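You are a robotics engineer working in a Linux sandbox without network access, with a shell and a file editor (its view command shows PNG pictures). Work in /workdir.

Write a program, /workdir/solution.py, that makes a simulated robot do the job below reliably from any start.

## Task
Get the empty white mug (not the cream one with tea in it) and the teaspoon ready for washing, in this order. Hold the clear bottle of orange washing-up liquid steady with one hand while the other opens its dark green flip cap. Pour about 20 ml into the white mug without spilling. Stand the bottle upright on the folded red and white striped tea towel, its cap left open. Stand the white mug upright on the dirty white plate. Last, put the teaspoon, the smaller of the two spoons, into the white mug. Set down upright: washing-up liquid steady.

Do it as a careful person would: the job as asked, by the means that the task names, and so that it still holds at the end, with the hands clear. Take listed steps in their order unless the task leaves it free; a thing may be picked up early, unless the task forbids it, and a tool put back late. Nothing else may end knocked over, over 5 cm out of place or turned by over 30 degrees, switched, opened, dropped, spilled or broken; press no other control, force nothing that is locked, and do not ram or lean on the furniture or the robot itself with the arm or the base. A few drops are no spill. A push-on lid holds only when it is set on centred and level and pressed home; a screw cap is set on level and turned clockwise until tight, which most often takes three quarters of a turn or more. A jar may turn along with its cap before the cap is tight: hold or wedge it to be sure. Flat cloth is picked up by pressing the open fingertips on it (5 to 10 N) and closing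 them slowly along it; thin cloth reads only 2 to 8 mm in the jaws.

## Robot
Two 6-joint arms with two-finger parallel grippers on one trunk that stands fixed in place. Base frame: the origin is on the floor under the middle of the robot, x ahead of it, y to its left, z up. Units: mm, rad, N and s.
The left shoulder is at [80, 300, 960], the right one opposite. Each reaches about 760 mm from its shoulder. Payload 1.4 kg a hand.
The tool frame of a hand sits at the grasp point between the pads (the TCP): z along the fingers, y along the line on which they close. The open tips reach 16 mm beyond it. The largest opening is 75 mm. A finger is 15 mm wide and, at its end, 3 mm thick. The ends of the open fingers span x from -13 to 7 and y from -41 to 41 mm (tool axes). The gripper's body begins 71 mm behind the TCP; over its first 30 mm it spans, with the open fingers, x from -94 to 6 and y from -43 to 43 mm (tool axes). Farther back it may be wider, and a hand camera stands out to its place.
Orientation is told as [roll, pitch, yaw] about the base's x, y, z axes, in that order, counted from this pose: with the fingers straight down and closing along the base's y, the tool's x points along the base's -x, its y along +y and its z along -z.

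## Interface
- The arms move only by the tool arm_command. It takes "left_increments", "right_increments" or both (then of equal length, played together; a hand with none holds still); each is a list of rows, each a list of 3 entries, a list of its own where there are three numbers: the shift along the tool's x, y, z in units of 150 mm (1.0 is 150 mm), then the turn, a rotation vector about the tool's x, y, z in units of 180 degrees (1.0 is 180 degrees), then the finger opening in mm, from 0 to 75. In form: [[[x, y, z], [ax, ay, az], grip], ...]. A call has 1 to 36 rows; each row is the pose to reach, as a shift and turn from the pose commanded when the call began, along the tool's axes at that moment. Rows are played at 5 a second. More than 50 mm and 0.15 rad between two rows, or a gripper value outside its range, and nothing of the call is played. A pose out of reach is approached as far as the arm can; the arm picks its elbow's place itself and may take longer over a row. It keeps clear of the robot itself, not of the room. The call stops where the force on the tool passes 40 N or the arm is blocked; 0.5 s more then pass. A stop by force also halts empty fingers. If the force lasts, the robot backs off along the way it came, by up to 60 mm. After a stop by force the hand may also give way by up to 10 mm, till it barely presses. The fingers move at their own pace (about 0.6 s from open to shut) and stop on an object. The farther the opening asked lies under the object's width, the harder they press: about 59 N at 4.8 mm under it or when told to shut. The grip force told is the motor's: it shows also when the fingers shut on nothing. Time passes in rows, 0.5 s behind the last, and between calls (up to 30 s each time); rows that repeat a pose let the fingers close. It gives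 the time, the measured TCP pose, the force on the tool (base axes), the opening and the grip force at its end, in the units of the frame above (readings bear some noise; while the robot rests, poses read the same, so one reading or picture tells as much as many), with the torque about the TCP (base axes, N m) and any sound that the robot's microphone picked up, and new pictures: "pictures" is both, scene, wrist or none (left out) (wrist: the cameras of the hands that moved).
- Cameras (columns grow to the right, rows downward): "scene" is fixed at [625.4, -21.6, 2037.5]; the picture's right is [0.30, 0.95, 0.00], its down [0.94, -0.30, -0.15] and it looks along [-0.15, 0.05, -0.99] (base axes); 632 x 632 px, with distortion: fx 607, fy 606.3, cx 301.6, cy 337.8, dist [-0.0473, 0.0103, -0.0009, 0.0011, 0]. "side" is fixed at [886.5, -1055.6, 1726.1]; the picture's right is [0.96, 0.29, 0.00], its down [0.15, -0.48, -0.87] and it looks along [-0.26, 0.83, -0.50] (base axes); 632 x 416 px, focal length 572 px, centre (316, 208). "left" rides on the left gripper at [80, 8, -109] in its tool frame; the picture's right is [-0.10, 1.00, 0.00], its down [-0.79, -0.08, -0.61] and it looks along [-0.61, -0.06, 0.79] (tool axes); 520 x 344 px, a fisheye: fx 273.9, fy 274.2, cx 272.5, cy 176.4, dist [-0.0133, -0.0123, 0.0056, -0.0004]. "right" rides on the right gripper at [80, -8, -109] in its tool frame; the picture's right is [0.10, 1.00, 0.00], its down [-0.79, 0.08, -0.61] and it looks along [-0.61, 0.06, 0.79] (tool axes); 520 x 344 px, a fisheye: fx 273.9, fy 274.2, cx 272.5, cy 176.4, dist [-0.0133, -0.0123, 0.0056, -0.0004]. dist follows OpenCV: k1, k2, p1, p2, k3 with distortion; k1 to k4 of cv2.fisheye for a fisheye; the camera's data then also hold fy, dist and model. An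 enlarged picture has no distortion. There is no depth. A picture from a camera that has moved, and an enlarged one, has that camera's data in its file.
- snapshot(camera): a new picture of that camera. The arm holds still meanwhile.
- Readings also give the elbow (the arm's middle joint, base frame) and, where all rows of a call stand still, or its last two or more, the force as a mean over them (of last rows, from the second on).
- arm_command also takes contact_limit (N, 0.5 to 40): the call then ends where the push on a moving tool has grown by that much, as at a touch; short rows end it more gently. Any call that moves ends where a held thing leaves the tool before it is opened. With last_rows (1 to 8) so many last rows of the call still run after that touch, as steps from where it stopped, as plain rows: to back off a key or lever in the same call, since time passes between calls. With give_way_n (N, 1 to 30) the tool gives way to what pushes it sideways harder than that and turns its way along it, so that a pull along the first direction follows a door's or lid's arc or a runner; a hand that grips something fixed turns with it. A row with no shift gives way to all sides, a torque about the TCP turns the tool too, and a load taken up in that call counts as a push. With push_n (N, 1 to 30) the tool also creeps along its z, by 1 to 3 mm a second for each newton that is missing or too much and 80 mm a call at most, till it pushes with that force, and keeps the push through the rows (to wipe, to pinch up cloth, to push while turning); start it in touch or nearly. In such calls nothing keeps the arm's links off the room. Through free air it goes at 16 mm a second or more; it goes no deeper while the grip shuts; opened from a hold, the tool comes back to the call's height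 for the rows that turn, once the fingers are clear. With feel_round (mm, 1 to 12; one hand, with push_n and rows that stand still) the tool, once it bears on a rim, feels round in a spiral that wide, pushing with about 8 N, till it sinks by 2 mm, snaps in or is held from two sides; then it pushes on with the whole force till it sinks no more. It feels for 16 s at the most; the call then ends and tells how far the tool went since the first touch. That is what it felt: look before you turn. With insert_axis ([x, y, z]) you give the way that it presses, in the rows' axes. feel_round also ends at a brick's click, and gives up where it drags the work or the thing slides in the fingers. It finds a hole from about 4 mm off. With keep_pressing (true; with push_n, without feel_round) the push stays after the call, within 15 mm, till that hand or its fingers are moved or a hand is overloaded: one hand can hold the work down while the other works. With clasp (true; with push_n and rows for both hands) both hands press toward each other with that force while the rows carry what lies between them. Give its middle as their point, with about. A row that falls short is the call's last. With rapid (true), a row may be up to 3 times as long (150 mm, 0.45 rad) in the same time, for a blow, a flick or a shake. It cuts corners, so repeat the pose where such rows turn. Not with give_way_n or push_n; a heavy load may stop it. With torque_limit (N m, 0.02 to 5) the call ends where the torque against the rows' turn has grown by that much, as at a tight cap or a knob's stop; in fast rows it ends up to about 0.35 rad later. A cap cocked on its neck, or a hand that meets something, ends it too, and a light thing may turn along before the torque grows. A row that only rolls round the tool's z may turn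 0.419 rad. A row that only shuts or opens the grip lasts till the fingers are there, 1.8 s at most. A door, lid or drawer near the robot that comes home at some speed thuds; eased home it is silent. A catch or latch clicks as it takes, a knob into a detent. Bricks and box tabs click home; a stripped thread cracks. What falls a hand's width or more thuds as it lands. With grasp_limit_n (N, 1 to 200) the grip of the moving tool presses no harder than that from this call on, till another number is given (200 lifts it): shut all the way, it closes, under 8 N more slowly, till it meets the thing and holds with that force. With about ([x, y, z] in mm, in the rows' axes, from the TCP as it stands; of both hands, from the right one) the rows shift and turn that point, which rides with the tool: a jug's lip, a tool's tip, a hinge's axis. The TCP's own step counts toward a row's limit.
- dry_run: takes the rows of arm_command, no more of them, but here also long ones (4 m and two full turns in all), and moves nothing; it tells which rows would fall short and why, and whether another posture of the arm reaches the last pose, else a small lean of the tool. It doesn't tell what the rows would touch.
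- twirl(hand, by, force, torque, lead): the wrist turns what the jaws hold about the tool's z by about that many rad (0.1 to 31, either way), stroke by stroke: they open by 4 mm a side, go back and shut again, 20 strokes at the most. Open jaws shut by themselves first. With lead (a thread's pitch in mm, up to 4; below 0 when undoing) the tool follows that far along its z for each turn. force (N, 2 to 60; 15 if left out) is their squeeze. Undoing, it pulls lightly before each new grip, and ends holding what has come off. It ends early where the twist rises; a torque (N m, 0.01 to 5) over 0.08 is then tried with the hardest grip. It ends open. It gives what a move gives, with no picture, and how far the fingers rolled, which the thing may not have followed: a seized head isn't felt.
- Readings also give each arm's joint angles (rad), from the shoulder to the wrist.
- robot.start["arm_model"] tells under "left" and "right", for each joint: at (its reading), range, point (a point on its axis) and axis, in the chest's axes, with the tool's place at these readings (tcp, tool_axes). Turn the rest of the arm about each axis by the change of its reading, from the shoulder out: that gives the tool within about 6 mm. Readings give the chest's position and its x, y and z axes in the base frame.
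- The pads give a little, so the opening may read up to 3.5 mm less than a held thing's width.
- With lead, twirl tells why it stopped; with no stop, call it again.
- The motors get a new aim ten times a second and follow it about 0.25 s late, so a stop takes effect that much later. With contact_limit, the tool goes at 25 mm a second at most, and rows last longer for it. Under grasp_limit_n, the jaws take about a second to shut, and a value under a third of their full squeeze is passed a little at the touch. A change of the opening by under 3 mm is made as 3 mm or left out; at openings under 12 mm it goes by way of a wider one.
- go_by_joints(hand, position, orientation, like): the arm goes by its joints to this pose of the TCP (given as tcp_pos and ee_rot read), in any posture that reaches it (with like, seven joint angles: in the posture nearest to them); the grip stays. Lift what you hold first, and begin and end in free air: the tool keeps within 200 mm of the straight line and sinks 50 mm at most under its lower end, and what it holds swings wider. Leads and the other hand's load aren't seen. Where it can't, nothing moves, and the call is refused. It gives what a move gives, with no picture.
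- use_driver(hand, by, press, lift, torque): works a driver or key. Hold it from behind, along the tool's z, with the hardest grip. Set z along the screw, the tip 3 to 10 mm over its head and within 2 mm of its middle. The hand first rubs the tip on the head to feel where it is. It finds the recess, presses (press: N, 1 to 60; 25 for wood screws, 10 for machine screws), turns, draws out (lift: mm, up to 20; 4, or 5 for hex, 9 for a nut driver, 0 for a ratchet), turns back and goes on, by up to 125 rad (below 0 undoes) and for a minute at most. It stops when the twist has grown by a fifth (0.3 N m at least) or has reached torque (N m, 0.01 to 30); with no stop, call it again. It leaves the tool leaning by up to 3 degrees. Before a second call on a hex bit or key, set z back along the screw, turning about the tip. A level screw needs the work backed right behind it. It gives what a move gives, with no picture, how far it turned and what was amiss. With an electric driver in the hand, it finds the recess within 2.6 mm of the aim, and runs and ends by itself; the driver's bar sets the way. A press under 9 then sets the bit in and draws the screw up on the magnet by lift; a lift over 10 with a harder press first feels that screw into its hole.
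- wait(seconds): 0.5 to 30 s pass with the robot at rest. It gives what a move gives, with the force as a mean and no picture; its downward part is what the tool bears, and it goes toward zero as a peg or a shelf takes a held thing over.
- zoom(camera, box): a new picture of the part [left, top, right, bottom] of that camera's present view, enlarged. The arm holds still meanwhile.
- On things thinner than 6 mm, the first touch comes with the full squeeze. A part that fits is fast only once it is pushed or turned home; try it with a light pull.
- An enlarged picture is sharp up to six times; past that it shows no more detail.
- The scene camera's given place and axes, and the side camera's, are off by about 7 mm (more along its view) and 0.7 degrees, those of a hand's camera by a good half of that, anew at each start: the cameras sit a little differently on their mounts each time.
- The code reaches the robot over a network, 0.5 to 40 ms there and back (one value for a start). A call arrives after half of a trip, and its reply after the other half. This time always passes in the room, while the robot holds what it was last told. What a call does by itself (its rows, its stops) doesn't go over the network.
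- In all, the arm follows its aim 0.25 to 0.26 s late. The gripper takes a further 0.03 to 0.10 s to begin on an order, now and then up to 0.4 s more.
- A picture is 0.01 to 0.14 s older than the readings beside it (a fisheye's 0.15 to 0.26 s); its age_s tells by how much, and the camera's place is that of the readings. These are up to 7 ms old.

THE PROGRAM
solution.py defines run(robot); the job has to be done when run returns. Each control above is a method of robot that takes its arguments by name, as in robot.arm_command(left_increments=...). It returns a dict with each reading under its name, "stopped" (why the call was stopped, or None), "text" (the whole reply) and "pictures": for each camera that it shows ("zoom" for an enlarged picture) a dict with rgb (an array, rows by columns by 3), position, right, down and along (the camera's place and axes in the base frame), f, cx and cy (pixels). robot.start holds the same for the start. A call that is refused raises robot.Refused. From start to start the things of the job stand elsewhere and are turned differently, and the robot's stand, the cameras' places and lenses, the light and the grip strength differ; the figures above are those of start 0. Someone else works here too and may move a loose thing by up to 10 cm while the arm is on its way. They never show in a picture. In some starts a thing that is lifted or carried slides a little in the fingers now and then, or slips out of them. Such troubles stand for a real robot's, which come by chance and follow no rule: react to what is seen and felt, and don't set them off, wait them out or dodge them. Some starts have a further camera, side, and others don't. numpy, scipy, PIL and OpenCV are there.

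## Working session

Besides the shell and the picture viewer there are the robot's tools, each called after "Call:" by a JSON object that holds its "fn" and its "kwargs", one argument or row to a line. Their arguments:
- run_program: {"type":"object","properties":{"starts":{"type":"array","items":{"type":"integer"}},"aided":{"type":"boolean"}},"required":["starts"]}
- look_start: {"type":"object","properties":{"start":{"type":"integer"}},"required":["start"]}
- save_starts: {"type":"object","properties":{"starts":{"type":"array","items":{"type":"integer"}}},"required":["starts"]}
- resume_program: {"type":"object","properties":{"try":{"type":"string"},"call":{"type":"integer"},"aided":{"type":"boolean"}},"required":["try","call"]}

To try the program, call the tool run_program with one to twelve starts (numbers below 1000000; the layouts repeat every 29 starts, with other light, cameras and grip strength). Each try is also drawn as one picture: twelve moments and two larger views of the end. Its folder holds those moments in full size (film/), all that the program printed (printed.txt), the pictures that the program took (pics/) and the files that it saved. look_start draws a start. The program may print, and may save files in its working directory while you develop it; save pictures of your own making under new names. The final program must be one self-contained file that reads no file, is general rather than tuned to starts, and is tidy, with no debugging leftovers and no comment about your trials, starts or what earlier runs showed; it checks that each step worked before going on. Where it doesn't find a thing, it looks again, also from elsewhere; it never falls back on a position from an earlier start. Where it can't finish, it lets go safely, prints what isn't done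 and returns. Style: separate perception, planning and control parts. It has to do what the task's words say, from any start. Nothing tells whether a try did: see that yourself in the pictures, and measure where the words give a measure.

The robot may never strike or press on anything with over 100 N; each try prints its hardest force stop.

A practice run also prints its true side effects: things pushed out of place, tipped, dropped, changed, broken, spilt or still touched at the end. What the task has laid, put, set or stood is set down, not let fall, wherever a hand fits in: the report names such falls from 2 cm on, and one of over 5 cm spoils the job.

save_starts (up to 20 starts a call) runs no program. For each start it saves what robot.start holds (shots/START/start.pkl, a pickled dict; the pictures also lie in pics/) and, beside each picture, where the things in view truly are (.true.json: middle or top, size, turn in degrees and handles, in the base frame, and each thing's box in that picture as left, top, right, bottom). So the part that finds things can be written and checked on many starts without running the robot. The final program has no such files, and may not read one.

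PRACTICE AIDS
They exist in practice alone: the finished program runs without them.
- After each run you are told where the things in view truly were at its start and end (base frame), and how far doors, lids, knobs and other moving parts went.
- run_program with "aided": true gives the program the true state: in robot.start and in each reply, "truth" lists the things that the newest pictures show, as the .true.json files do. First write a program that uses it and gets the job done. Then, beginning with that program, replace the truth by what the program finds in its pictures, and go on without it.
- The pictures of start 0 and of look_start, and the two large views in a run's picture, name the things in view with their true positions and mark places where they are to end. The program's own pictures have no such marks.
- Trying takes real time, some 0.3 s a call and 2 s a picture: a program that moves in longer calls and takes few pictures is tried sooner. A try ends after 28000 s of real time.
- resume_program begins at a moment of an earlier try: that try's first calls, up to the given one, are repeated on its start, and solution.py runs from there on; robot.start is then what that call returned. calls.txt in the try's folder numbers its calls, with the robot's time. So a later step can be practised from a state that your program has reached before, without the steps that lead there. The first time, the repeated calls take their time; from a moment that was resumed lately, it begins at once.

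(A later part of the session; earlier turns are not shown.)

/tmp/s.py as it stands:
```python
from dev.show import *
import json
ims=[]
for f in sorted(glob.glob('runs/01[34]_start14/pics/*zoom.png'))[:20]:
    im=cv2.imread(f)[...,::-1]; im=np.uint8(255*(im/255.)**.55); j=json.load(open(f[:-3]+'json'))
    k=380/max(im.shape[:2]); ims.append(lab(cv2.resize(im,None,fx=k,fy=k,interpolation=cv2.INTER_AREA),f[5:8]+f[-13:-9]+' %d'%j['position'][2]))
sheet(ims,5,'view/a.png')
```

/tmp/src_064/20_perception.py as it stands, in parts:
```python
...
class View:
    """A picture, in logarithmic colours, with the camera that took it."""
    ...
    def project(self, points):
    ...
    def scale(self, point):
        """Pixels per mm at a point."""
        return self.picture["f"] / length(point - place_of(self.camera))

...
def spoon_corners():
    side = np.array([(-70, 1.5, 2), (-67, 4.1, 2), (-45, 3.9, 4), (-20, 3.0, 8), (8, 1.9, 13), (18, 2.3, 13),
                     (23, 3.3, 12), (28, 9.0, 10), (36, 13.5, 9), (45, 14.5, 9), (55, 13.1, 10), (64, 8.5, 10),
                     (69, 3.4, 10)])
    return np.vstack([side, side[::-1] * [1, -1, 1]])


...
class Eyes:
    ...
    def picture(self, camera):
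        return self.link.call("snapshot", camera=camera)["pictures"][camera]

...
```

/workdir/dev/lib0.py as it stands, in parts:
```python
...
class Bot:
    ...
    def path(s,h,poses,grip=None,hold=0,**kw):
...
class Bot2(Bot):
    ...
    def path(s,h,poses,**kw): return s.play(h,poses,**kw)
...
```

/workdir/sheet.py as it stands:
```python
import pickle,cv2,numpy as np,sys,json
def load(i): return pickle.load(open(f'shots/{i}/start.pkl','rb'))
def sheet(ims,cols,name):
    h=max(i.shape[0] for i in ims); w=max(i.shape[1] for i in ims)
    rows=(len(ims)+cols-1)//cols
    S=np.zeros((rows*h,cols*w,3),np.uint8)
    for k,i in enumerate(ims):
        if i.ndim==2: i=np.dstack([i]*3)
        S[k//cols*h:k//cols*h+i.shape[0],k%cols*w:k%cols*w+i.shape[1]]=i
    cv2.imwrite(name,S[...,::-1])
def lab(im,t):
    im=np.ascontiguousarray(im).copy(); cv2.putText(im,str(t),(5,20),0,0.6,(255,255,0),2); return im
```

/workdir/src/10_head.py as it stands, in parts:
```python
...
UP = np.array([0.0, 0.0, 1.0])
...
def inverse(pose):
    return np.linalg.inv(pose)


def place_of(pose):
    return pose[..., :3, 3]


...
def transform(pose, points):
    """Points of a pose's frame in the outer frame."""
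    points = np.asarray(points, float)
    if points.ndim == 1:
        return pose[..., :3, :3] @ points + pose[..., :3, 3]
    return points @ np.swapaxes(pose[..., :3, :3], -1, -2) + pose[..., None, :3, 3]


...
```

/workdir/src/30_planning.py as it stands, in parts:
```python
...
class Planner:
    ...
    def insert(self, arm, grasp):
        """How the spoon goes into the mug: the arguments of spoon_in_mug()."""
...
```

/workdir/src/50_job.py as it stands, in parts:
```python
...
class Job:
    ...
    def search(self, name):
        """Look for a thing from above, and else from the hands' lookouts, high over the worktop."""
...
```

Call:
{"fn": "run_program", "kwargs": {
  "starts": [291,292,297,304,308,81,69,74],
  "aided": true
}}

```text
start 291: the program ran to its end; ended at 263 s after 191 calls; force stops 0; side effects: teaspoon used is still touched; picture: runs/070_start291/film.png
truly, at the start (base frame, mm): washing-up liquid bottle middle [552.0, 100.0, 1007.0], turned 33.0 degrees; flip lid middle [553.0, 99.0, 1118.0], turned to -0.0 degrees (shut 0.0, open 150.0); mug middle [584.0, 368.0, 947.0], turned 82.0 degrees; folded tea towel middle [723.0, -13.0, 908.0], turned -165.0 degrees; side plate middle [500.0, -108.0, 910.0], turned 88.0 degrees; teaspoon middle [582.0, -306.0, 907.0], turned -173.0 degrees; cutlery drawer middle [609.0, 150.0, 754.0], slid to 0.0 (shut 0.0, open 400.0); food cupboard door middle [424.0, -351.0, 503.0], turned to 0.0 degrees (shut 0.0, open 100.0); tumbler middle [600.0, -570.0, 946.0], turned -90.0 degrees; utensil drawer middle [608.0, 150.0, 600.0], slid to 0.0 (shut 0.0, open 400.0)
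truly, at the end (base frame, mm): washing-up liquid bottle middle [552.0, 100.0, 1007.0], turned 33.0 degrees; flip lid middle [553.0, 99.0, 1118.0], turned to -0.0 degrees (shut 0.0, open 150.0); mug middle [511.0, -93.0, 954.0], turned 74.0 degrees; folded tea towel middle [723.0, -13.0, 908.0], turned -165.0 degrees; side plate middle [500.0, -108.0, 910.0], turned 88.0 degrees; teaspoon middle [560.0, -216.0, 1060.0], turned 110.0 degrees; mug middle [740.0, -370.0, 947.0], turned -125.0 degrees; mug middle [780.0, -210.0, 947.0], turned -70.0 degrees; tumbler middle [600.0, -570.0, 946.0], turned -90.0 degrees; kettle switch middle [903.0, -325.0, 938.0], turned to 0.0 degrees (shut 0.0, open 14.0); kettle lid middle [1001.0, -273.0, 1115.0], turned to -0.0 degrees (shut 0.0, open 82.0)
truly, parts that move: flip lid turns from 0 (shut) to 150 (open) degrees: -0 at the start, -0 to -0 on the way, -0 at the end; cutlery drawer slides from 0 (shut) to 400 (open) mm: 0 at the start, 0 to 0 on the way, 0 at the end; food cupboard door turns from 0 (shut) to 100 (open) degrees: 0 at the start, 0 to 0 on the way, 0 at the end; utensil drawer slides from 0 (shut) to 400 (open) mm: 0 at the start, 0 to 0 on the way, 0 at the end; kettle switch turns from 0 (shut) to 14 (open) degrees: 0 at the start, 0 to 0 on the way, 0 at the end; kettle lid turns from 0 (shut) to 82 (open) degrees: -0 at the start, -0 to -0 on the way, -0 at the end
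S14 x-36 p92 gap 8.2 F8: 2 1 2 1 gap 7.7
T the right hand does not see the spoon where it was
S5 x-36 p92 gap 7.8 F25: gap 2.0
T the right arm stopped in row 13 (right hand): the held thing left the tool; the commanded pose is now the measured one

start 292: the program ran to its end; ended at 383 s after 252 calls; force stops 0; side effects: none; picture: runs/070_start292/film.png
truly, at the start (base frame, mm): washing-up liquid bottle middle [455.0, 171.0, 1007.0], turned 75.0 degrees; flip lid middle [456.0, 171.0, 1118.0], turned to -0.0 degrees (shut 0.0, open 150.0); mug middle [612.0, 261.0, 947.0], turned 20.0 degrees; folded tea towel middle [720.0, 70.0, 908.0], turned -90.0 degrees; side plate middle [530.0, -70.0, 910.0], turned -90.0 degrees; teaspoon middle [550.0, -269.0, 907.0], turned 155.0 degrees; cutlery drawer middle [609.0, 200.0, 754.0], slid to 0.0 (shut 0.0, open 400.0); tumbler middle [600.0, -520.0, 946.0], turned -90.0 degrees; food cupboard door middle [424.0, -301.0, 503.0], turned to 0.0 degrees (shut 0.0, open 100.0); utensil drawer middle [608.0, 200.0, 600.0], slid to 0.0 (shut 0.0, open 400.0); mug middle [740.0, -320.0, 947.0], turned -125.0 degrees
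truly, at the end (base frame, mm): washing-up liquid bottle middle [455.0, 171.0, 1007.0], turned 75.0 degrees; flip lid middle [456.0, 171.0, 1118.0], turned to -0.0 degrees (shut 0.0, open 150.0); mug middle [580.0, 248.0, 947.0], turned 23.0 degrees; folded tea towel middle [720.0, 70.0, 908.0], turned -90.0 degrees; side plate middle [530.0, -70.0, 910.0], turned -90.0 degrees; teaspoon middle [493.0, 408.0, 907.0], turned -107.0 degrees; spoon middle [755.0, 385.0, 909.0], turned -16.0 degrees; fork middle [775.0, 475.0, 911.0], turned 18.0 degrees; milk pan middle [760.0, 670.0, 949.0], turned 90.0 degrees; cereal bowl middle [815.0, 265.0, 934.0], turned -90.0 degrees; tumbler middle [600.0, -520.0, 946.0], turned -90.0 degrees
truly, parts that move: flip lid turns from 0 (shut) to 150 (open) degrees: -0 at the start, -0 to -0 on the way, -0 at the end; cutlery drawer slides from 0 (shut) to 400 (open) mm: 0 at the start, 0 to 0 on the way, 0 at the end; food cupboard door turns from 0 (shut) to 100 (open) degrees: 0 at the start, 0 to 0 on the way, 0 at the end; utensil drawer slides from 0 (shut) to 400 (open) mm: 0 at the start, 0 to 0 on the way, 0 at the end; kettle switch turns from 0 (shut) to 14 (open) degrees: 0 at the start, 0 to 0 on the way, 0 at the end
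S5 x-56 p45 gap 8.1 F21: gap 0.0
T the spoon has slipped
S14 x-56 p92 gap 8.4 F11: gap 0.0
T the spoon has slipped
S22 x-36 p108 gap 6.9 F42: gap 0.0
T the spoon has slipped

start 297: the program ran to its end; ended at 286 s after 204 calls; force stops 0; side effects: teaspoon used is still touched; picture: runs/070_start297/film.png
truly, at the start (base frame, mm): washing-up liquid bottle middle [470.0, 174.0, 1007.0], turned -61.0 degrees; flip lid middle [469.0, 173.0, 1118.0], turned to -0.0 degrees (shut 0.0, open 150.0); mug middle [437.0, 323.0, 947.0], turned 106.0 degrees; folded tea towel middle [780.0, 116.0, 908.0], turned 69.0 degrees; side plate middle [530.0, -20.0, 910.0], turned -90.0 degrees; teaspoon middle [497.0, -281.0, 907.0], turned -3.0 degrees; cutlery drawer middle [609.0, 250.0, 754.0], slid to 0.0 (shut 0.0, open 400.0); tumbler middle [600.0, -470.0, 946.0], turned -90.0 degrees; food cupboard door middle [424.0, -251.0, 503.0], turned to 0.0 degrees (shut 0.0, open 100.0); utensil drawer middle [608.0, 250.0, 600.0], slid to 0.0 (shut 0.0, open 400.0); mug middle [740.0, -270.0, 947.0], turned -125.0 degrees
truly, at the end (base frame, mm): washing-up liquid bottle middle [470.0, 174.0, 1007.0], turned -61.0 degrees; flip lid middle [469.0, 173.0, 1118.0], turned to -0.0 degrees (shut 0.0, open 150.0); mug middle [518.0, 10.0, 954.0], turned 105.0 degrees; folded tea towel middle [780.0, 116.0, 908.0], turned 69.0 degrees; side plate middle [530.0, -20.0, 910.0], turned -90.0 degrees; teaspoon middle [416.0, -239.0, 1261.0], turned 55.0 degrees
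truly, parts that move: flip lid turns from 0 (shut) to 150 (open) degrees: -0 at the start, -0 to -0 on the way, -0 at the end; cutlery drawer slides from 0 (shut) to 400 (open) mm: 0 at the start, 0 to 0 on the way, 0 at the end; food cupboard door turns from 0 (shut) to 100 (open) degrees: 0 at the start, 0 to 0 on the way, 0 at the end; utensil drawer slides from 0 (shut) to 400 (open) mm: 0 at the start, 0 to 0 on the way, 0 at the end; kettle switch turns from 0 (shut) to 14 (open) degrees: 0 at the start, 0 to 0 on the way, 0 at the end
S5 x-36 p54 gap 7.7 F9: 2 gap 7.7
T the right hand cannot reach along its way
S22 x-56 p63 gap 8.0 F35: 1 1 0 1 gap 8.0
S14 x-36 p54 gap 7.0 F36: 2 gap 7.0
T the right hand cannot reach along its way

start 304: the program ran to its end; ended at 295 s after 215 calls; force stops 0; side effects: teaspoon used is still touched; picture: runs/070_start304/film.png
truly, at the start (base frame, mm): washing-up liquid bottle middle [520.0, -44.0, 1007.0], turned -134.0 degrees; flip lid middle [519.0, -43.0, 1118.0], turned to -0.0 degrees (shut 0.0, open 150.0); mug middle [485.0, 294.0, 947.0], turned -163.0 degrees; folded tea towel middle [777.0, -106.0, 908.0], turned -33.0 degrees; side plate middle [530.0, -220.0, 910.0], turned -90.0 degrees; teaspoon middle [467.0, -366.0, 907.0], turned 173.0 degrees; cutlery drawer middle [609.0, 50.0, 754.0], slid to 0.0 (shut 0.0, open 400.0); food cupboard door middle [424.0, -451.0, 503.0], turned to 0.0 degrees (shut 0.0, open 100.0)
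truly, at the end (base frame, mm): washing-up liquid bottle middle [520.0, -44.0, 1007.0], turned -134.0 degrees; flip lid middle [519.0, -43.0, 1118.0], turned to -0.0 degrees (shut 0.0, open 150.0); mug middle [512.0, -230.0, 954.0], turned -162.0 degrees; folded tea towel middle [777.0, -106.0, 908.0], turned -33.0 degrees; side plate middle [530.0, -220.0, 910.0], turned -90.0 degrees; teaspoon middle [536.0, -214.0, 1092.0], turned -146.0 degrees; mug middle [780.0, -310.0, 947.0], turned -70.0 degrees; mug middle [740.0, -470.0, 947.0], turned -125.0 degrees
truly, parts that move: flip lid turns from 0 (shut) to 150 (open) degrees: -0 at the start, -0 to -0 on the way, -0 at the end; cutlery drawer slides from 0 (shut) to 400 (open) mm: 0 at the start, 0 to 0 on the way, 0 at the end; food cupboard door turns from 0 (shut) to 100 (open) degrees: 0 at the start, 0 to 0 on the way, 0 at the end; utensil drawer slides from 0 (shut) to 400 (open) mm: 0 at the start, 0 to 0 on the way, 0 at the end; kettle switch turns from 0 (shut) to 14 (open) degrees: 0 at the start, 0 to 0 on the way, 0 at the end
S14 x-36 p100 gap 7.7 F10: gap 0.0
T the spoon has slipped
S22 x-36 p100 gap 7.4 F19: 10 11 10 11 gap 1.4
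S5 x-36 p92 gap 7.7 F28: 1 1 2 2 gap 7.7

start 308: the program ran to its end; ended at 246 s after 167 calls; force stops 0; side effects: none; picture: runs/070_start308/film.png
truly, at the start (base frame, mm): washing-up liquid bottle middle [528.0, -388.0, 1007.0], turned -11.0 degrees; flip lid middle [528.0, -389.0, 1118.0], turned to -0.0 degrees (shut 0.0, open 150.0); mug middle [689.0, -148.0, 947.0], turned 85.0 degrees; folded tea towel middle [585.0, -614.0, 908.0], turned -51.0 degrees; side plate middle [269.0, -577.0, 910.0], turned 140.0 degrees; teaspoon middle [119.0, -643.0, 907.0], turned -54.0 degrees; cutlery drawer middle [572.0, -360.0, 754.0], slid to 0.0 (shut 0.0, open 400.0); utensil drawer middle [572.0, -359.0, 600.0], slid to 0.0 (shut 0.0, open 400.0)
truly, at the end (base frame, mm): washing-up liquid bottle middle [528.0, -388.0, 1007.0], turned -11.0 degrees; flip lid middle [528.0, -389.0, 1118.0], turned to -0.0 degrees (shut 0.0, open 150.0); mug middle [273.0, -566.0, 954.0], turned 74.0 degrees; folded tea towel middle [585.0, -614.0, 908.0], turned -51.0 degrees; side plate middle [269.0, -577.0, 910.0], turned 140.0 degrees; teaspoon middle [424.0, -563.0, 907.0], turned -81.0 degrees; mug middle [438.0, -735.0, 947.0], turned -115.0 degrees; cutlery drawer middle [572.0, -360.0, 754.0], slid to 0.0 (shut 0.0, open 400.0); mug middle [297.0, -820.0, 947.0], turned -170.0 degrees; cereal bowl middle [764.0, -460.0, 934.0], turned -135.0 degrees; utensil drawer middle [572.0, -359.0, 600.0], slid to 0.0 (shut 0.0, open 400.0); kettle switch middle [444.0, -904.0, 938.0], turned to 0.0 degrees (shut 0.0, open 14.0); spoon middle [806.0, -332.0, 909.0], turned -61.0 degrees
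truly, parts that move: flip lid turns from 0 (shut) to 150 (open) degrees: -0 at the start, -0 to -0 on the way, -0 at the end; cutlery drawer slides from 0 (shut) to 400 (open) mm: 0 at the start, 0 to 0 on the way, 0 at the end; utensil drawer slides from 0 (shut) to 400 (open) mm: 0 at the start, 0 to 0 on the way, 0 at the end; kettle switch turns from 0 (shut) to 14 (open) degrees: 0 at the start, 0 to 0 on the way, 0 at the end; kettle lid turns from 0 (shut) to 82 (open) degrees: -0 at the start, -0 to -0 on the way, -0 at the end; food cupboard door turns from 0 (shut) to 100 (open) degrees: 0 at the start, 0 to 0 on the way, 0 at the end
S14 x-36 p54 gap 6.9 F36: 9 7 7 7 gap 6.9
S22 x-56 p92 gap 8.2 F19: gap 0.0
T the spoon has slipped
S5 x-56 p92 gap 8.4 F8: gap 0.0
T the spoon has slipped

start 81: the program ran to its end; ended at 246 s after 174 calls; force stops 0; side effects: none; picture: runs/070_start81/film.png
truly, at the start (base frame, mm): washing-up liquid bottle middle [588.0, 99.0, 1007.0], turned -61.0 degrees; flip lid middle [587.0, 98.0, 1118.0], turned to -0.0 degrees (shut 0.0, open 150.0); mug middle [554.0, 238.0, 947.0], turned 169.0 degrees; folded tea towel middle [770.0, 2.0, 908.0], turned -27.0 degrees; side plate middle [487.0, -171.0, 910.0], turned -90.0 degrees; teaspoon middle [496.0, -377.0, 907.0], turned 89.0 degrees; cutlery drawer middle [609.0, 150.0, 754.0], slid to 0.0 (shut 0.0, open 400.0); tumbler middle [600.0, -570.0, 946.0], turned -90.0 degrees; food cupboard door middle [424.0, -351.0, 503.0], turned to 0.0 degrees (shut 0.0, open 100.0); utensil drawer middle [608.0, 150.0, 600.0], slid to 0.0 (shut 0.0, open 400.0); mug middle [740.0, -370.0, 947.0], turned -125.0 degrees
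truly, at the end (base frame, mm): washing-up liquid bottle middle [588.0, 99.0, 1007.0], turned -61.0 degrees; flip lid middle [587.0, 98.0, 1118.0], turned to -0.0 degrees (shut 0.0, open 150.0); mug middle [482.0, -170.0, 954.0], turned 171.0 degrees; folded tea towel middle [770.0, 2.0, 908.0], turned -27.0 degrees; side plate middle [487.0, -171.0, 910.0], turned -90.0 degrees; teaspoon middle [456.0, -375.0, 908.0], turned -73.0 degrees; tumbler middle [600.0, -570.0, 946.0], turned -90.0 degrees; mug middle [740.0, -370.0, 947.0], turned -125.0 degrees; mug middle [780.0, -210.0, 947.0], turned -70.0 degrees; dish brush middle [730.0, -600.0, 920.0], turned -82.0 degrees
truly, parts that move: flip lid turns from 0 (shut) to 150 (open) degrees: -0 at the start, -0 to -0 on the way, -0 at the end; cutlery drawer slides from 0 (shut) to 400 (open) mm: 0 at the start, 0 to 0 on the way, 0 at the end; food cupboard door turns from 0 (shut) to 100 (open) degrees: 0 at the start, 0 to 0 on the way, 0 at the end; utensil drawer slides from 0 (shut) to 400 (open) mm: 0 at the start, 0 to 0 on the way, 0 at the end; kettle switch turns from 0 (shut) to 14 (open) degrees: 0 at the start, 0 to 0 on the way, 0 at the end
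S5 x-36 p92 gap 7.7 F40: 2 1 1 4 gap 7.7
S22 x-36 p92 gap 7.6 F22: 4 4 3 3 gap 7.6
S14 x-56 p92 gap 8.3 F14: gap 0.0
T the spoon has slipped

start 69: the program ran to its end; ended at 239 s after 168 calls; force stops 0; side effects: teaspoon used is still touched; picture: runs/070_start69/film.png
truly, at the start (base frame, mm): washing-up liquid bottle middle [483.0, 64.0, 1007.0], turned 35.0 degrees; flip lid middle [484.0, 63.0, 1118.0], turned to -0.0 degrees (shut 0.0, open 150.0); mug middle [545.0, 234.0, 947.0], turned 25.0 degrees; folded tea towel middle [770.0, -30.0, 908.0], turned -90.0 degrees; side plate middle [580.0, -170.0, 910.0], turned -90.0 degrees; teaspoon middle [637.0, -349.0, 907.0], turned -158.0 degrees; food cupboard door middle [474.0, -401.0, 503.0], turned to 0.0 degrees (shut 0.0, open 100.0); tumbler middle [650.0, -620.0, 946.0], turned -90.0 degrees; mug middle [790.0, -420.0, 947.0], turned -125.0 degrees; cutlery drawer middle [659.0, 100.0, 754.0], slid to 0.0 (shut 0.0, open 400.0); mug middle [830.0, -260.0, 947.0], turned -70.0 degrees
truly, at the end (base frame, mm): washing-up liquid bottle middle [483.0, 64.0, 1007.0], turned 35.0 degrees; flip lid middle [484.0, 63.0, 1118.0], turned to -0.0 degrees (shut 0.0, open 150.0); mug middle [599.0, -166.0, 954.0], turned 15.0 degrees; folded tea towel middle [770.0, -30.0, 908.0], turned -90.0 degrees; side plate middle [580.0, -170.0, 910.0], turned -90.0 degrees; teaspoon middle [444.0, -82.0, 1070.0], turned 151.0 degrees; mug middle [830.0, -260.0, 947.0], turned -70.0 degrees; cutlery drawer middle [659.0, 100.0, 754.0], slid to 0.0 (shut 0.0, open 400.0)
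truly, parts that move: flip lid turns from 0 (shut) to 150 (open) degrees: -0 at the start, -0 to -0 on the way, -0 at the end; food cupboard door turns from 0 (shut) to 100 (open) degrees: 0 at the start, 0 to 0 on the way, 0 at the end; cutlery drawer slides from 0 (shut) to 400 (open) mm: 0 at the start, 0 to 0 on the way, 0 at the end; utensil drawer slides from 0 (shut) to 400 (open) mm: 0 at the start, 0 to 0 on the way, 0 at the end; kettle switch turns from 0 (shut) to 14 (open) degrees: 0 at the start, 0 to 0 on the way, 0 at the end
S5 x-36 p108 gap 1.4 F26: 16 gap 1.4
T the right hand cannot reach along its way
T arm_command was refused
T arm_command was refused

start 74: the program ran to its end; ended at 272 s after 192 calls; force stops 0; side effects: teaspoon used is still touched; picture: runs/070_start74/film.png
truly, at the start (base frame, mm): washing-up liquid bottle middle [453.0, 53.0, 1007.0], turned -107.0 degrees; flip lid middle [452.0, 53.0, 1118.0], turned to -0.0 degrees (shut 0.0, open 150.0); mug middle [495.0, 346.0, 947.0], turned 25.0 degrees; folded tea towel middle [753.0, -2.0, 908.0], turned -33.0 degrees; side plate middle [530.0, -120.0, 910.0], turned -90.0 degrees; teaspoon middle [598.0, -341.0, 907.0], turned 68.0 degrees; cutlery drawer middle [609.0, 150.0, 754.0], slid to 0.0 (shut 0.0, open 400.0); food cupboard door middle [424.0, -351.0, 503.0], turned to 0.0 degrees (shut 0.0, open 100.0); tumbler middle [600.0, -570.0, 946.0], turned -90.0 degrees; utensil drawer middle [608.0, 150.0, 600.0], slid to 0.0 (shut 0.0, open 400.0); mug middle [740.0, -370.0, 947.0], turned -125.0 degrees
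truly, at the end (base frame, mm): washing-up liquid bottle middle [453.0, 53.0, 1007.0], turned -107.0 degrees; flip lid middle [452.0, 53.0, 1118.0], turned to -0.0 degrees (shut 0.0, open 150.0); mug middle [554.0, -106.0, 954.0], turned 18.0 degrees; folded tea towel middle [753.0, -2.0, 908.0], turned -33.0 degrees; side plate middle [530.0, -120.0, 910.0], turned -90.0 degrees; teaspoon middle [541.0, -100.0, 1094.0], turned -151.0 degrees; mug middle [780.0, -210.0, 947.0], turned -70.0 degrees; mug middle [740.0, -370.0, 947.0], turned -125.0 degrees
truly, parts that move: flip lid turns from 0 (shut) to 150 (open) degrees: -0 at the start, -0 to -0 on the way, -0 at the end; cutlery drawer slides from 0 (shut) to 400 (open) mm: 0 at the start, 0 to 0 on the way, 0 at the end; food cupboard door turns from 0 (shut) to 100 (open) degrees: 0 at the start, 0 to 0 on the way, 0 at the end; utensil drawer slides from 0 (shut) to 400 (open) mm: 0 at the start, 0 to 0 on the way, 0 at the end; kettle switch turns from 0 (shut) to 14 (open) degrees: 0 at the start, 0 to 0 on the way, 0 at the end; kettle lid turns from 0 (shut) to 82 (open) degrees: -0 at the start, -0 to -0 on the way, -0 at the end
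T the right hand does not see the spoon where it was
S5 x-56 p92 gap 8.5 F20: 2 3 1 1 gap 8.5
S22 x-26 p92 gap 7.0 F45: 0 3 2 2 gap 7.0
```

```bash
cd /workdir && sed -n 110,200p src/10_head.py; tail -8 runs/070_start69/said.txt; tail -9 runs/070_start69/trace.txt | cut -c1-260; tail -5 runs/070_start69/calls.txt; echo; grep -B3 "cannot reach" runs/070_start297/said.txt
```

```text
def straight(start, end):
    """Closely spaced poses on the straight way from one pose to another."""
    spin = rotation_vector(inverse(start) @ end)
    step = place_of(end) - place_of(start)
    share = np.linspace(0, 1, 2 + int(max(length(step) / 8, length(spin) / 0.05)))[:, None]
    poses = shift(*(place_of(start) + share * step).T)
    poses[:, :3, :3] = start[:3, :3] @ Rotation.from_rotvec(share * spin).as_matrix()
    return poses


class Kinematics:
    """One arm: a swivel, three parallel bends, a sideways tilt of the wrist and a roll."""

    LIMITS = np.array([[-2.583, -1.536, 0.035, -1.536, 0.035, -2.059],
                       [3.019, 2.059, 3.054, 1.536, 3.107, 2.059]])
    SHOULDER, UPPER_ARM, FOREARM, FOREARM_KINK, WRIST = 20.0, 264.0, 252.24, 0.2402, 73.9
    TOOL = shift(43.8, 0.0, 166.4)
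    LEAST_ELBOW_BEND, MOST_WRIST_TILT = 0.22, rad(76)

    def __init__(self, side, chest):
        self.side = side
        self.sign = -1 if side == "left" else 1
        self.mount = np.asarray(chest, float) + [60.0, -300.0 * self.sign, 0.0]
        self.offset, self.zero = np.zeros(3), np.zeros(6)

    @property
    def origin(self):
        return self.mount + self.offset

    def frames(self, joints):
        """The frame behind each joint, and last the tool's."""
        swivel, shoulder, elbow, bend, tilt, roll = np.moveaxis(joints + self.zero, -1, 0)
        links = [turn("z", self.sign * swivel),
                 shift(self.SHOULDER) @ turn("y", shoulder),
                 shift(z=self.UPPER_ARM) @ turn("y", elbow - self.FOREARM_KINK),
                 shift(z=self.FOREARM) @ turn("y", bend + self.FOREARM_KINK),
                 shift(z=self.WRIST) @ turn("x", self.sign * (tilt - np.pi / 2)),
                 turn("z", self.sign * roll),
                 self.TOOL]
        frames = [shift(*self.origin)]
        for link in links:
            frames.append(frames[-1] @ link)
        return frames[1:]

    def pose(self, joints):
        return self.frames(joints)[-1]

    def solve(self, pose):
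        """Joint angles for tool poses, and their slack to the nearest limit (below 0: out of reach)."""
        wrist = place_of(pose @ inverse(self.TOOL)) - self.origin
        swivel = np.arctan2(wrist[..., 1], wrist[..., 0])
        local = turn("z", -swivel) @ pose
        tilt = -np.arcsin(np.clip(local[..., 1, 2], -1, 1))
        roll = np.arctan2(local[..., 1, 0], local[..., 1, 1])
        slope = np.arctan2(local[..., 0, 2], local[..., 2, 2]) % (2 * np.pi)
        out = length(wrist[..., :2]) - self.SHOULDER - self.WRIST * np.sin(slope)
        rise = wrist[..., 2] - self.WRIST * np.cos(slope)
        upper, fore = self.UPPER_ARM, self.FOREARM
        elbow = np.arccos(np.clip((out ** 2 + rise ** 2 - upper ** 2 - fore ** 2) / (2 * upper * fore), -1, 1))
        shoulder = np.arctan2(out, rise) - np.arctan2(fore * np.sin(elbow), upper + fore * np.cos(elbow))
        joints = np.stack([self.sign * swivel, shoulder, elbow + self.FOREARM_KINK,
                           slope - shoulder - elbow - self.FOREARM_KINK,
                           np.pi / 2 + self.sign * tilt, self.sign * roll], -1) - self.zero
        slack = np.minimum(joints - self.LIMITS[0], self.LIMITS[1] - joints).min(-1)
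        return joints, np.minimum.reduce([slack, elbow - self.LEAST_ELBOW_BEND, self.MOST_WRIST_TILT - abs(tilt)])

    def jacobian(self, joints, point):
        """How a point that rides with the tool moves and turns with each joint: [..., joint, 6]."""
        frames = self.frames(joints)
        point = transform(frames[-1], point)
        signs = [self.sign, 1, 1, 1, self.sign, self.sign]
        axes = [sign * frame[..., :3, column] for frame, column, sign in zip(frames, (2, 1, 1, 1, 0, 2), signs)]
        return np.stack([np.concatenate([np.cross(axis, point - place_of(frame)), axis], -1)
                         for frame, axis in zip(frames, axes)], -2)


[157 219s] gripped right spoon  y-45 p69 gap 1.4 miss [-4.3 -1.   4.7]
[158 220s] lifted spoon w 0.0 z 931.0 gap 1.4
[166 239s] REFUSED go_by_joints right [ 340.3 -221.8 1092. ]
[166 239s] TROUBLE the right hand cannot reach along its way
[167 239s] REFUSED arm_command None []
[167 239s] TROUBLE arm_command was refused
[168 239s] REFUSED arm_command None []
[168 239s] TROUBLE arm_command was refused
159 224.8 r 19 go<carry<run<<module><_run_code at [ 604.1 -148.5 1122.1] y45 p3 lag [ 2.7  0.2 -5.4] [-0.2  1.1 -0.3 -0.6 -1.  -0.4] q [  4  19  90 -15  48   0] w 0.0 b [-0.  -0.1  0.4 -0.5  0.1 -0. ] F [1.6 0.1 2.5] gap 1.4  spoon@[ 593 -157 1094] y-117.0 t10
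160 227.5 r 11 settle<run<<module><_run_code<_run_module_as_main at [ 607.2 -151.6 1119.9] y45 p3 lag [ 0.7 -0.5  4.1] [-0.1  0.  -0.4 -0.3 -0.2 -0. ] q [  3  20  89 -15  48   0] w 0.0 b [-0.2  0.2 -0.2 -0.3 -0.3 -0.1] F [-2.1  0.2 -0.8] gap 1.4  spoon@[ 595 -
161 230.2 r 11 settle<run<<module><_run_code<_run_module_as_main at [ 608.8 -151.3 1123. ] y45 p2 lag [-1.2 -0.1  2.9] [-0.  -0.3  0.1 -0.1 -0.2 -0. ] q [  3  20  89 -15  48   0] w 0.0 b [-0.2  0.1 -0.3 -0.3 -0.3 -0. ] F [ 2.1  0.5 -0.2] gap 1.4  spoon@[ 597 -
162 233.0 r 11 settle<run<<module><_run_code<_run_module_as_main at [ 605.7 -150.2 1122.9] y46 p3 lag [ 0.8 -0.8  3.3] [-0.1 -0.  -0.2 -0.4 -0.  -0. ] q [  4  19  89 -15  48   0] w 0.0 b [-0.1 -0.1 -0.1 -0.2 -0.2 -0. ] F [-2.5 -0.5 -0.7] gap 1.4  spoon@[ 594 -
164 238.0 r 23 go<carry<run<<module><_run_code at [ 477.2 -107.9 1062.9] y75 p62 lag [-21.1  -8.6 -28.1] [-0.3  6.3 -5.  14.1  1.8 12.5] q [11 38 40 87 65 70] w 0.0 b [-0.1 -0.1 -0.2 -0.3 -0.1 -0. ] F [-1.  -0.3 -0.4] gap 1.4  spoon@[ 446  -81 1079] y155.0 t63
165 238.7 r 23 go<carry<run<<module><_run_code at [ 473.3 -109.4 1052.8] y79 p63 lag [-133.  -112.3   39.3] [ -1.5  41.5 -30.3 108.9  14.1 106.6] q [11 38 43 87 65 72] w 0.0 b [-0.1 -0.1 -0.2 -0.3 -0.1 -0. ] F [6.1 1.2 3.1] gap 1.4  spoon@[ 444  -82 1070] y151
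166 238.7 r H go<carry<run<<module><_run_code<_run_module_as_main at [ 473.3 -109.4 1052.8] y79 p63 lag [-133.  -112.3   39.3] [ -1.5  41.5 -30.3 108.9  14.1 106.6] q [11 38 43 87 65 72] w 0.0 b [-0.1 -0.1 -0.2 -0.3 -0.1 -0. ] F [6.1 1.2 3.1] gap 1.4  spoon@[ 
167 238.7 r 33 go<carry<set_down<clear_hands at [ 473.3 -109.4 1052.8] y79 p63 lag [  39.  -243.6 -107.3] [-16.6   4.5   8.8  -8.5  41.3  -6.4] q [11 38 43 87 65 72] w 0.0 b [-0.7  1.4 -1.4  1.4  1.4  1.4] F [6.1 1.2 3.1] gap 1.4  spoon@[ 444  -82 1070] y151.0
168 238.7 r 31 go<carry<set_down<clear_hands at [ 473.3 -109.4 1052.8] y79 p63 lag [  39.  -243.6 -107.3] [-16.6   4.5   8.8  -8.5  41.3  -6.4] q [11 38 43 87 65 72] w 0.0 b [-0.7  1.4 -1.4  1.4  1.4  1.4] F [6.1 1.2 3.1] gap 1.4  spoon@[ 444  -82 1070] y151.0
161 230.2 s arm_command
162 233.0 s arm_command
163 233.0 s zoom
164 238.0 s arm_command
165 238.7 s arm_command

[103 130s] gripped right spoon  y-1 p51 gap 7.7 miss [-4.1  2.9  8. ]
[104 132s] lifted spoon w 0.0 z 928.0 gap 7.7
[113 155s] REFUSED go_by_joints right [ 299.3 -111.3 1036.8]
[113 155s] TROUBLE the right hand cannot reach along its way
--
[196 268s] gripped right spoon  y59 p53 gap 7.0 miss [-0.4  5.5  4.9]
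[197 270s] lifted spoon w 0.0 z 933.0 gap 7.0
[204 286s] REFUSED go_by_joints right [ 300.6 -113.4 1035.6]
[204 286s] TROUBLE the right hand cannot reach along its way
```

```bash
cd /workdir && for s in 291 292 304 308 81; do echo == $s; grep -E "gripped right spoon|gripped left spoon|lifted spoon|TROUBLE" runs/070_start$s/said.txt | cut -c1-130; for n in $(grep -E "TROUBLE.*(spoon has slipped|left the tool)" runs/070_start$s/said.txt | sed 's/\[\([0-9]*\) .*/\1/'); do grep -E "^($n|$((n-1))) " runs/070_start$s/trace.txt | sed 's/lag.*F / F /' | cut -c1-200; done; done
```

```text
== 291
[86 112s] gripped right spoon  y-9 p60 gap 5.6 miss [-4.1 -1.6  4.4]
[87 114s] lifted spoon w 0.0 z 927.0 gap 5.6
[120 160s] gripped right spoon  y100 p88 gap 8.2 miss [0.5 7.1 3.1]
[121 162s] lifted spoon w 0.0 z 933.0 gap 7.7
[156 213s] TROUBLE the right hand does not see the spoon where it was
[187 256s] gripped right spoon  y-97 p87 gap 7.8 miss [ 0.3 -6.6  0.5]
[188 257s] lifted spoon w 0.0 z 932.0 gap 7.8
[191 263s] TROUBLE the right arm stopped in row 13 (right hand): the held thing left the tool; the commanded pose is now the measu
190 262.1 l H regain<_check<_send<go at [ 323.6  304.1 1170.9] y0 p22  F [-1.3  0.1 -0.5] gap 32.1  
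191 262.8 r H regain<_check<_send<go at [ 557.6 -247.8 1102.2] y24 p40  F [-6.9  0.2 -5.4] gap 2.0  spoon@[ 560 -216 1060] y110.0 t61
191 262.8 r 24 go<carry<run<<module><_run_code at [ 557.6 -247.8 1102.2] y24 p40  F [-6.9  0.2 -5.4] gap 2.0  spoon@[ 560 -216 1060] y110.0 t61
== 292
[38 57s] TROUBLE the left arm finds no clear way
[73 110s] TROUBLE the left arm finds no clear way
[102 162s] TROUBLE the mug has slipped
[126 193s] gripped right spoon  y-39 p61 gap 6.0 miss [-2.6  1.4  2.5]
[127 195s] lifted spoon w 0.0 z 932.0 gap 5.5
[159 248s] gripped left spoon  y-68 p43 gap 8.1 miss [-3.8 -2.4  2.6]
[160 249s] lifted spoon w 0.0 z 931.0 gap 8.1
[163 253s] TROUBLE the spoon has slipped
[189 296s] gripped left spoon  y-52 p49 gap 5.0 miss [ 2.5 -1.   4.1]
[190 298s] lifted spoon w 0.0 z 941.0 gap 5.0
[221 342s] gripped left spoon  y113 p88 gap 8.4 miss [0.4 3.1 2.2]
[222 344s] lifted spoon w 0.0 z 931.0 gap 8.4
[225 348s] TROUBLE the spoon has slipped
[249 380s] gripped left spoon  y54 p70 gap 6.9 miss [-1.2  1.4  4.4]
[252 383s] TROUBLE the spoon has slipped
162 252.7 l H regain<_check<_send<go at [ 485.6  -31.6 1094.3] y-66 p32  F [-3.3  0.8 -2.9] gap 0.0  spoon@[487 -94 918] y-44.0 t15
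163 253.4 r H regain<_check<_send<go at [ 322.4 -300.6 1177.9] y0 p21  F [0.  2.  0.3] gap 26.5  
163 253.4 l 27 go<carry<run<<module><_run_code at [ 485.6  -31.6 1094.3] y-66 p32  F [-2.9 -0.3 -3.4] gap 0.0  spoon@[487 -94 918] y-44.0 t15
224 346.8 l H regain<_check<_send<go at [ 491.9  413.5 1059.6] y1 p56  F [-2.4 -0.5 -2.5] gap 0.0  spoon@[755 385 909] y-16.0 t0
225 347.5 r H regain<_check<_send<go at [ 322.8 -302.2 1178.2] y0 p21  F [-0.1  1.  -0.5] gap 26.5  
225 347.5 l 26 go<carry<run<<module><_run_code at [ 491.9  413.5 1059.6] y1 p56  F [-2.5 -0.8 -1.2] gap 0.0  spoon@[755 385 909] y-16.0 t0
251 382.7 l H regain<_check<_send at [512.2 437.  952.5] y55 p69  F [-2.6  0.3 -0.3] gap 0.0  spoon@[755 385 909] y-16.0 t0
252 383.4 r H regain<_check<_send at [ 323.4 -302.2 1178.3] y0 p21  F [-0.7 -0.2 -3.9] gap 26.5  
252 383.4 l 6 glide<lift<lift<carry at [512.6 437.2 952.6] y55 p69  F [ 0.2 -0.8  0.6] gap 0.0  spoon@[755 385 909] y-16.0 t0
== 304
[124 163s] gripped right spoon  y-9 p77 gap 7.7 miss [-2.2 -0.2  3.7]
[127 166s] TROUBLE the spoon has slipped
[156 202s] gripped right spoon  y-11 p78 gap 7.4 miss [ 0.  -1.1  3.4]
[158 204s] lifted spoon w 0.0 z 933.0 gap 1.4
[203 274s] gripped right spoon  y-84 p87 gap 7.7 miss [-0.7 -5.   1.7]
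[204 276s] lifted spoon w 0.0 z 931.0 gap 7.7
126 165.1 l H regain<_check<_send at [ 324.8  301.4 1175.3] y0 p21  F [-0.4 -0.2  1.1] gap 32.0  
127 165.8 r H regain<_check<_send at [ 505.6 -373.5  934.7] y-5 p80  F [ 9.  -1.9  2.6] gap 0.0  spoon@[ 467 -370  907] y170.0 t13
127 165.8 r 6 glide<lift<lift<carry at [ 505.6 -373.5  934.7] y-5 p80  F [ 9.  -1.9  2.6] gap 0.0  spoon@[ 467 -370  907] y170.0 t13
== 308
[84 112s] gripped right spoon  y-56 p52 gap 6.9 miss [-7.2 -4.1  6. ]
[85 114s] lifted spoon w 0.0 z 929.0 gap 6.9
[131 198s] gripped right spoon  y117 p88 gap 8.2 miss [1.9 5.5 2. ]
[132 200s] lifted spoon w 0.0 z 931.0 gap 8.2
[135 203s] TROUBLE the spoon has slipped
[164 243s] gripped right spoon  y71 p89 gap 8.4 miss [1.4 5.3 2.9]
[167 246s] TROUBLE the spoon has slipped
134 202.6 l H regain<_check<_send<go at [ 321.4  299.3 1178.2] y0 p21  F [-0.1 -1.6 -0.3] gap 75.0  
135 203.4 r H regain<_check<_send<go at [ 403.7 -557.6 1014.6] y11 p73  F [-2.7  3.  -3. ] gap 0.0  spoon@[ 426 -563  907] y-86.0 t5
135 203.4 r 24 go<carry<run<<module><_run_code at [ 403.7 -557.6 1014.6] y11 p73  F [-2.7  3.  -3. ] gap 0.0  spoon@[ 426 -563  907] y-86.0 t5
166 245.4 l H regain<_check<_send at [ 322.1  299.8 1178.2] y0 p21  F [ 0.3 -1.   0. ] gap 75.0  
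167 246.1 r H regain<_check<_send at [ 417.2 -500.   937.6] y106 p87  F [-4.   2.4 -2.6] gap 0.0  spoon@[ 806 -332  909] y-61.0 t0
167 246.1 r 6 glide<lift<lift<carry at [ 417.2 -500.   937.6] y106 p87  F [-4.   2.4 -2.6] gap 0.0  spoon@[ 806 -332  909] y-61.0 t0
== 81
[83 110s] gripped right spoon  y-77 p87 gap 7.7 miss [-0.7 -1.6 -1.6]
[84 111s] lifted spoon w 0.0 z 932.0 gap 7.7
[128 182s] gripped right spoon  y108 p88 gap 7.6 miss [0.4 5.8 2.3]
[129 184s] lifted spoon w 0.0 z 931.0 gap 7.6
[171 243s] gripped right spoon  y117 p87 gap 8.3 miss [0.5 6.4 2.1]
[174 246s] TROUBLE the spoon has slipped
173 245.6 l H regain<_check<_send at [ 323.4  298.2 1172. ] y0 p22  F [-0.1  0.2  1.6] gap 31.8  
174 246.3 r H regain<_check<_send at [ 433.  -314.3  941.9] y-25 p89  F [-1.2 -0.9 -0.8] gap 0.0  spoon@[ 456 -375  908] y-73.0 t176
174 246.3 r 6 glide<lift<lift<carry at [ 433.  -314.3  941.9] y-25 p89  F [-1.2 -0.9 -0.8] gap 0.0  spoon@[ 456 -375  908] y-73.0 t176
```

```bash
cd /workdir && cat > /tmp/st.py <<'E'
import glob,re,collections
C=collections.defaultdict(lambda:[0,0,0])
for f in sorted(glob.glob('runs/*/said.txt')):
    r=int(f[5:8])
    if r<38 or r in (62,63,69): continue
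    L=open(f).read().split('\n')
    for i,l in enumerate(L):
        m=re.search(r'gripped \w+ spoon +y\S+ p(\d+) gap ([\d.]+)',l)
        if not m: continue
        p,g=int(m[1]),float(m[2]); slip=0; rolled=0
        for k in L[i+1:]:
            if 'gripped' in k or ' set ' in k: break
            if 'slipped' in k or 'left the tool' in k: slip=1; break
            mm=re.search(r'lifted spoon.*gap ([\d.]+)',k)
            if mm and float(mm[1])<3: rolled=1
        key=('gap<3' if g<3 else 'gap3-6.3' if g<6.3 else 'gap6.3-7.2' if g<7.25 else 'gap7.3-7.9' if g<7.95 else 'gap8+', 'p<58' if p<58 else 'p58-75' if p<75 else 'p75+')
        C[key][0]+=1; C[key][1]+=slip; C[key][2]+=rolled
for k in sorted(C): print(k,'holds %d slips %d rolled %d'%tuple(C[k]))
E
python3 /tmp/st.py; cat > dev/t_hg.py <<'E'
import sys,glob,pickle,cv2,numpy as np
sys.path.insert(0,'dev')
exec(''.join(open('src/%s.py'%n).read() for n in ('10_head','20_perception','30_planning')))
from sheet import *
H=[dict(h,run=f[5:-9]) for f in sorted(glob.glob('runs/07*/hang.pkl')) for h in pickle.load(open(f,'rb'))]
if __name__=='__main__':
    print(len(H)); ims=[]
    for h in H[::2][:20]:
        v=View(h['picture']); im=v.picture['rgb'].copy(); P=h['hand']@inverse(h['grasp'])
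        for u in v.project(transform(P,spoon_corners())): cv2.circle(im,np.int32(u),2,(0,255,0),-1)
        u=v.project(transform(h['mug'],120*UP)); s=int(75*v.scale(place_of(h['mug']))); M=np.array([[150/s,0,150-150/s*u[0]],[0,150/s,150-150/s*u[1]]])
        ims.append(lab(cv2.warpAffine(im,M,(300,300),flags=cv2.INTER_AREA),h['run'][9:]+' g%.1f'%h['gap']))
    sheet(ims,5,'view/a.png')
E
python3 dev/t_hg.py
```

```text
('gap3-6.3', 'p58-75') holds 15 slips 2 rolled 0
('gap3-6.3', 'p75+') holds 3 slips 1 rolled 0
('gap3-6.3', 'p<58') holds 9 slips 0 rolled 0
('gap6.3-7.2', 'p58-75') holds 6 slips 3 rolled 0
('gap6.3-7.2', 'p75+') holds 3 slips 0 rolled 1
('gap6.3-7.2', 'p<58') holds 10 slips 1 rolled 0
('gap7.3-7.9', 'p58-75') holds 4 slips 0 rolled 0
('gap7.3-7.9', 'p75+') holds 22 slips 3 rolled 2
('gap7.3-7.9', 'p<58') holds 3 slips 0 rolled 0
('gap8+', 'p58-75') holds 1 slips 0 rolled 0
('gap8+', 'p75+') holds 13 slips 6 rolled 0
('gap8+', 'p<58') holds 2 slips 1 rolled 0
('gap<3', 'p58-75') holds 2 slips 0 rolled 2
('gap<3', 'p75+') holds 2 slips 0 rolled 2
39
```

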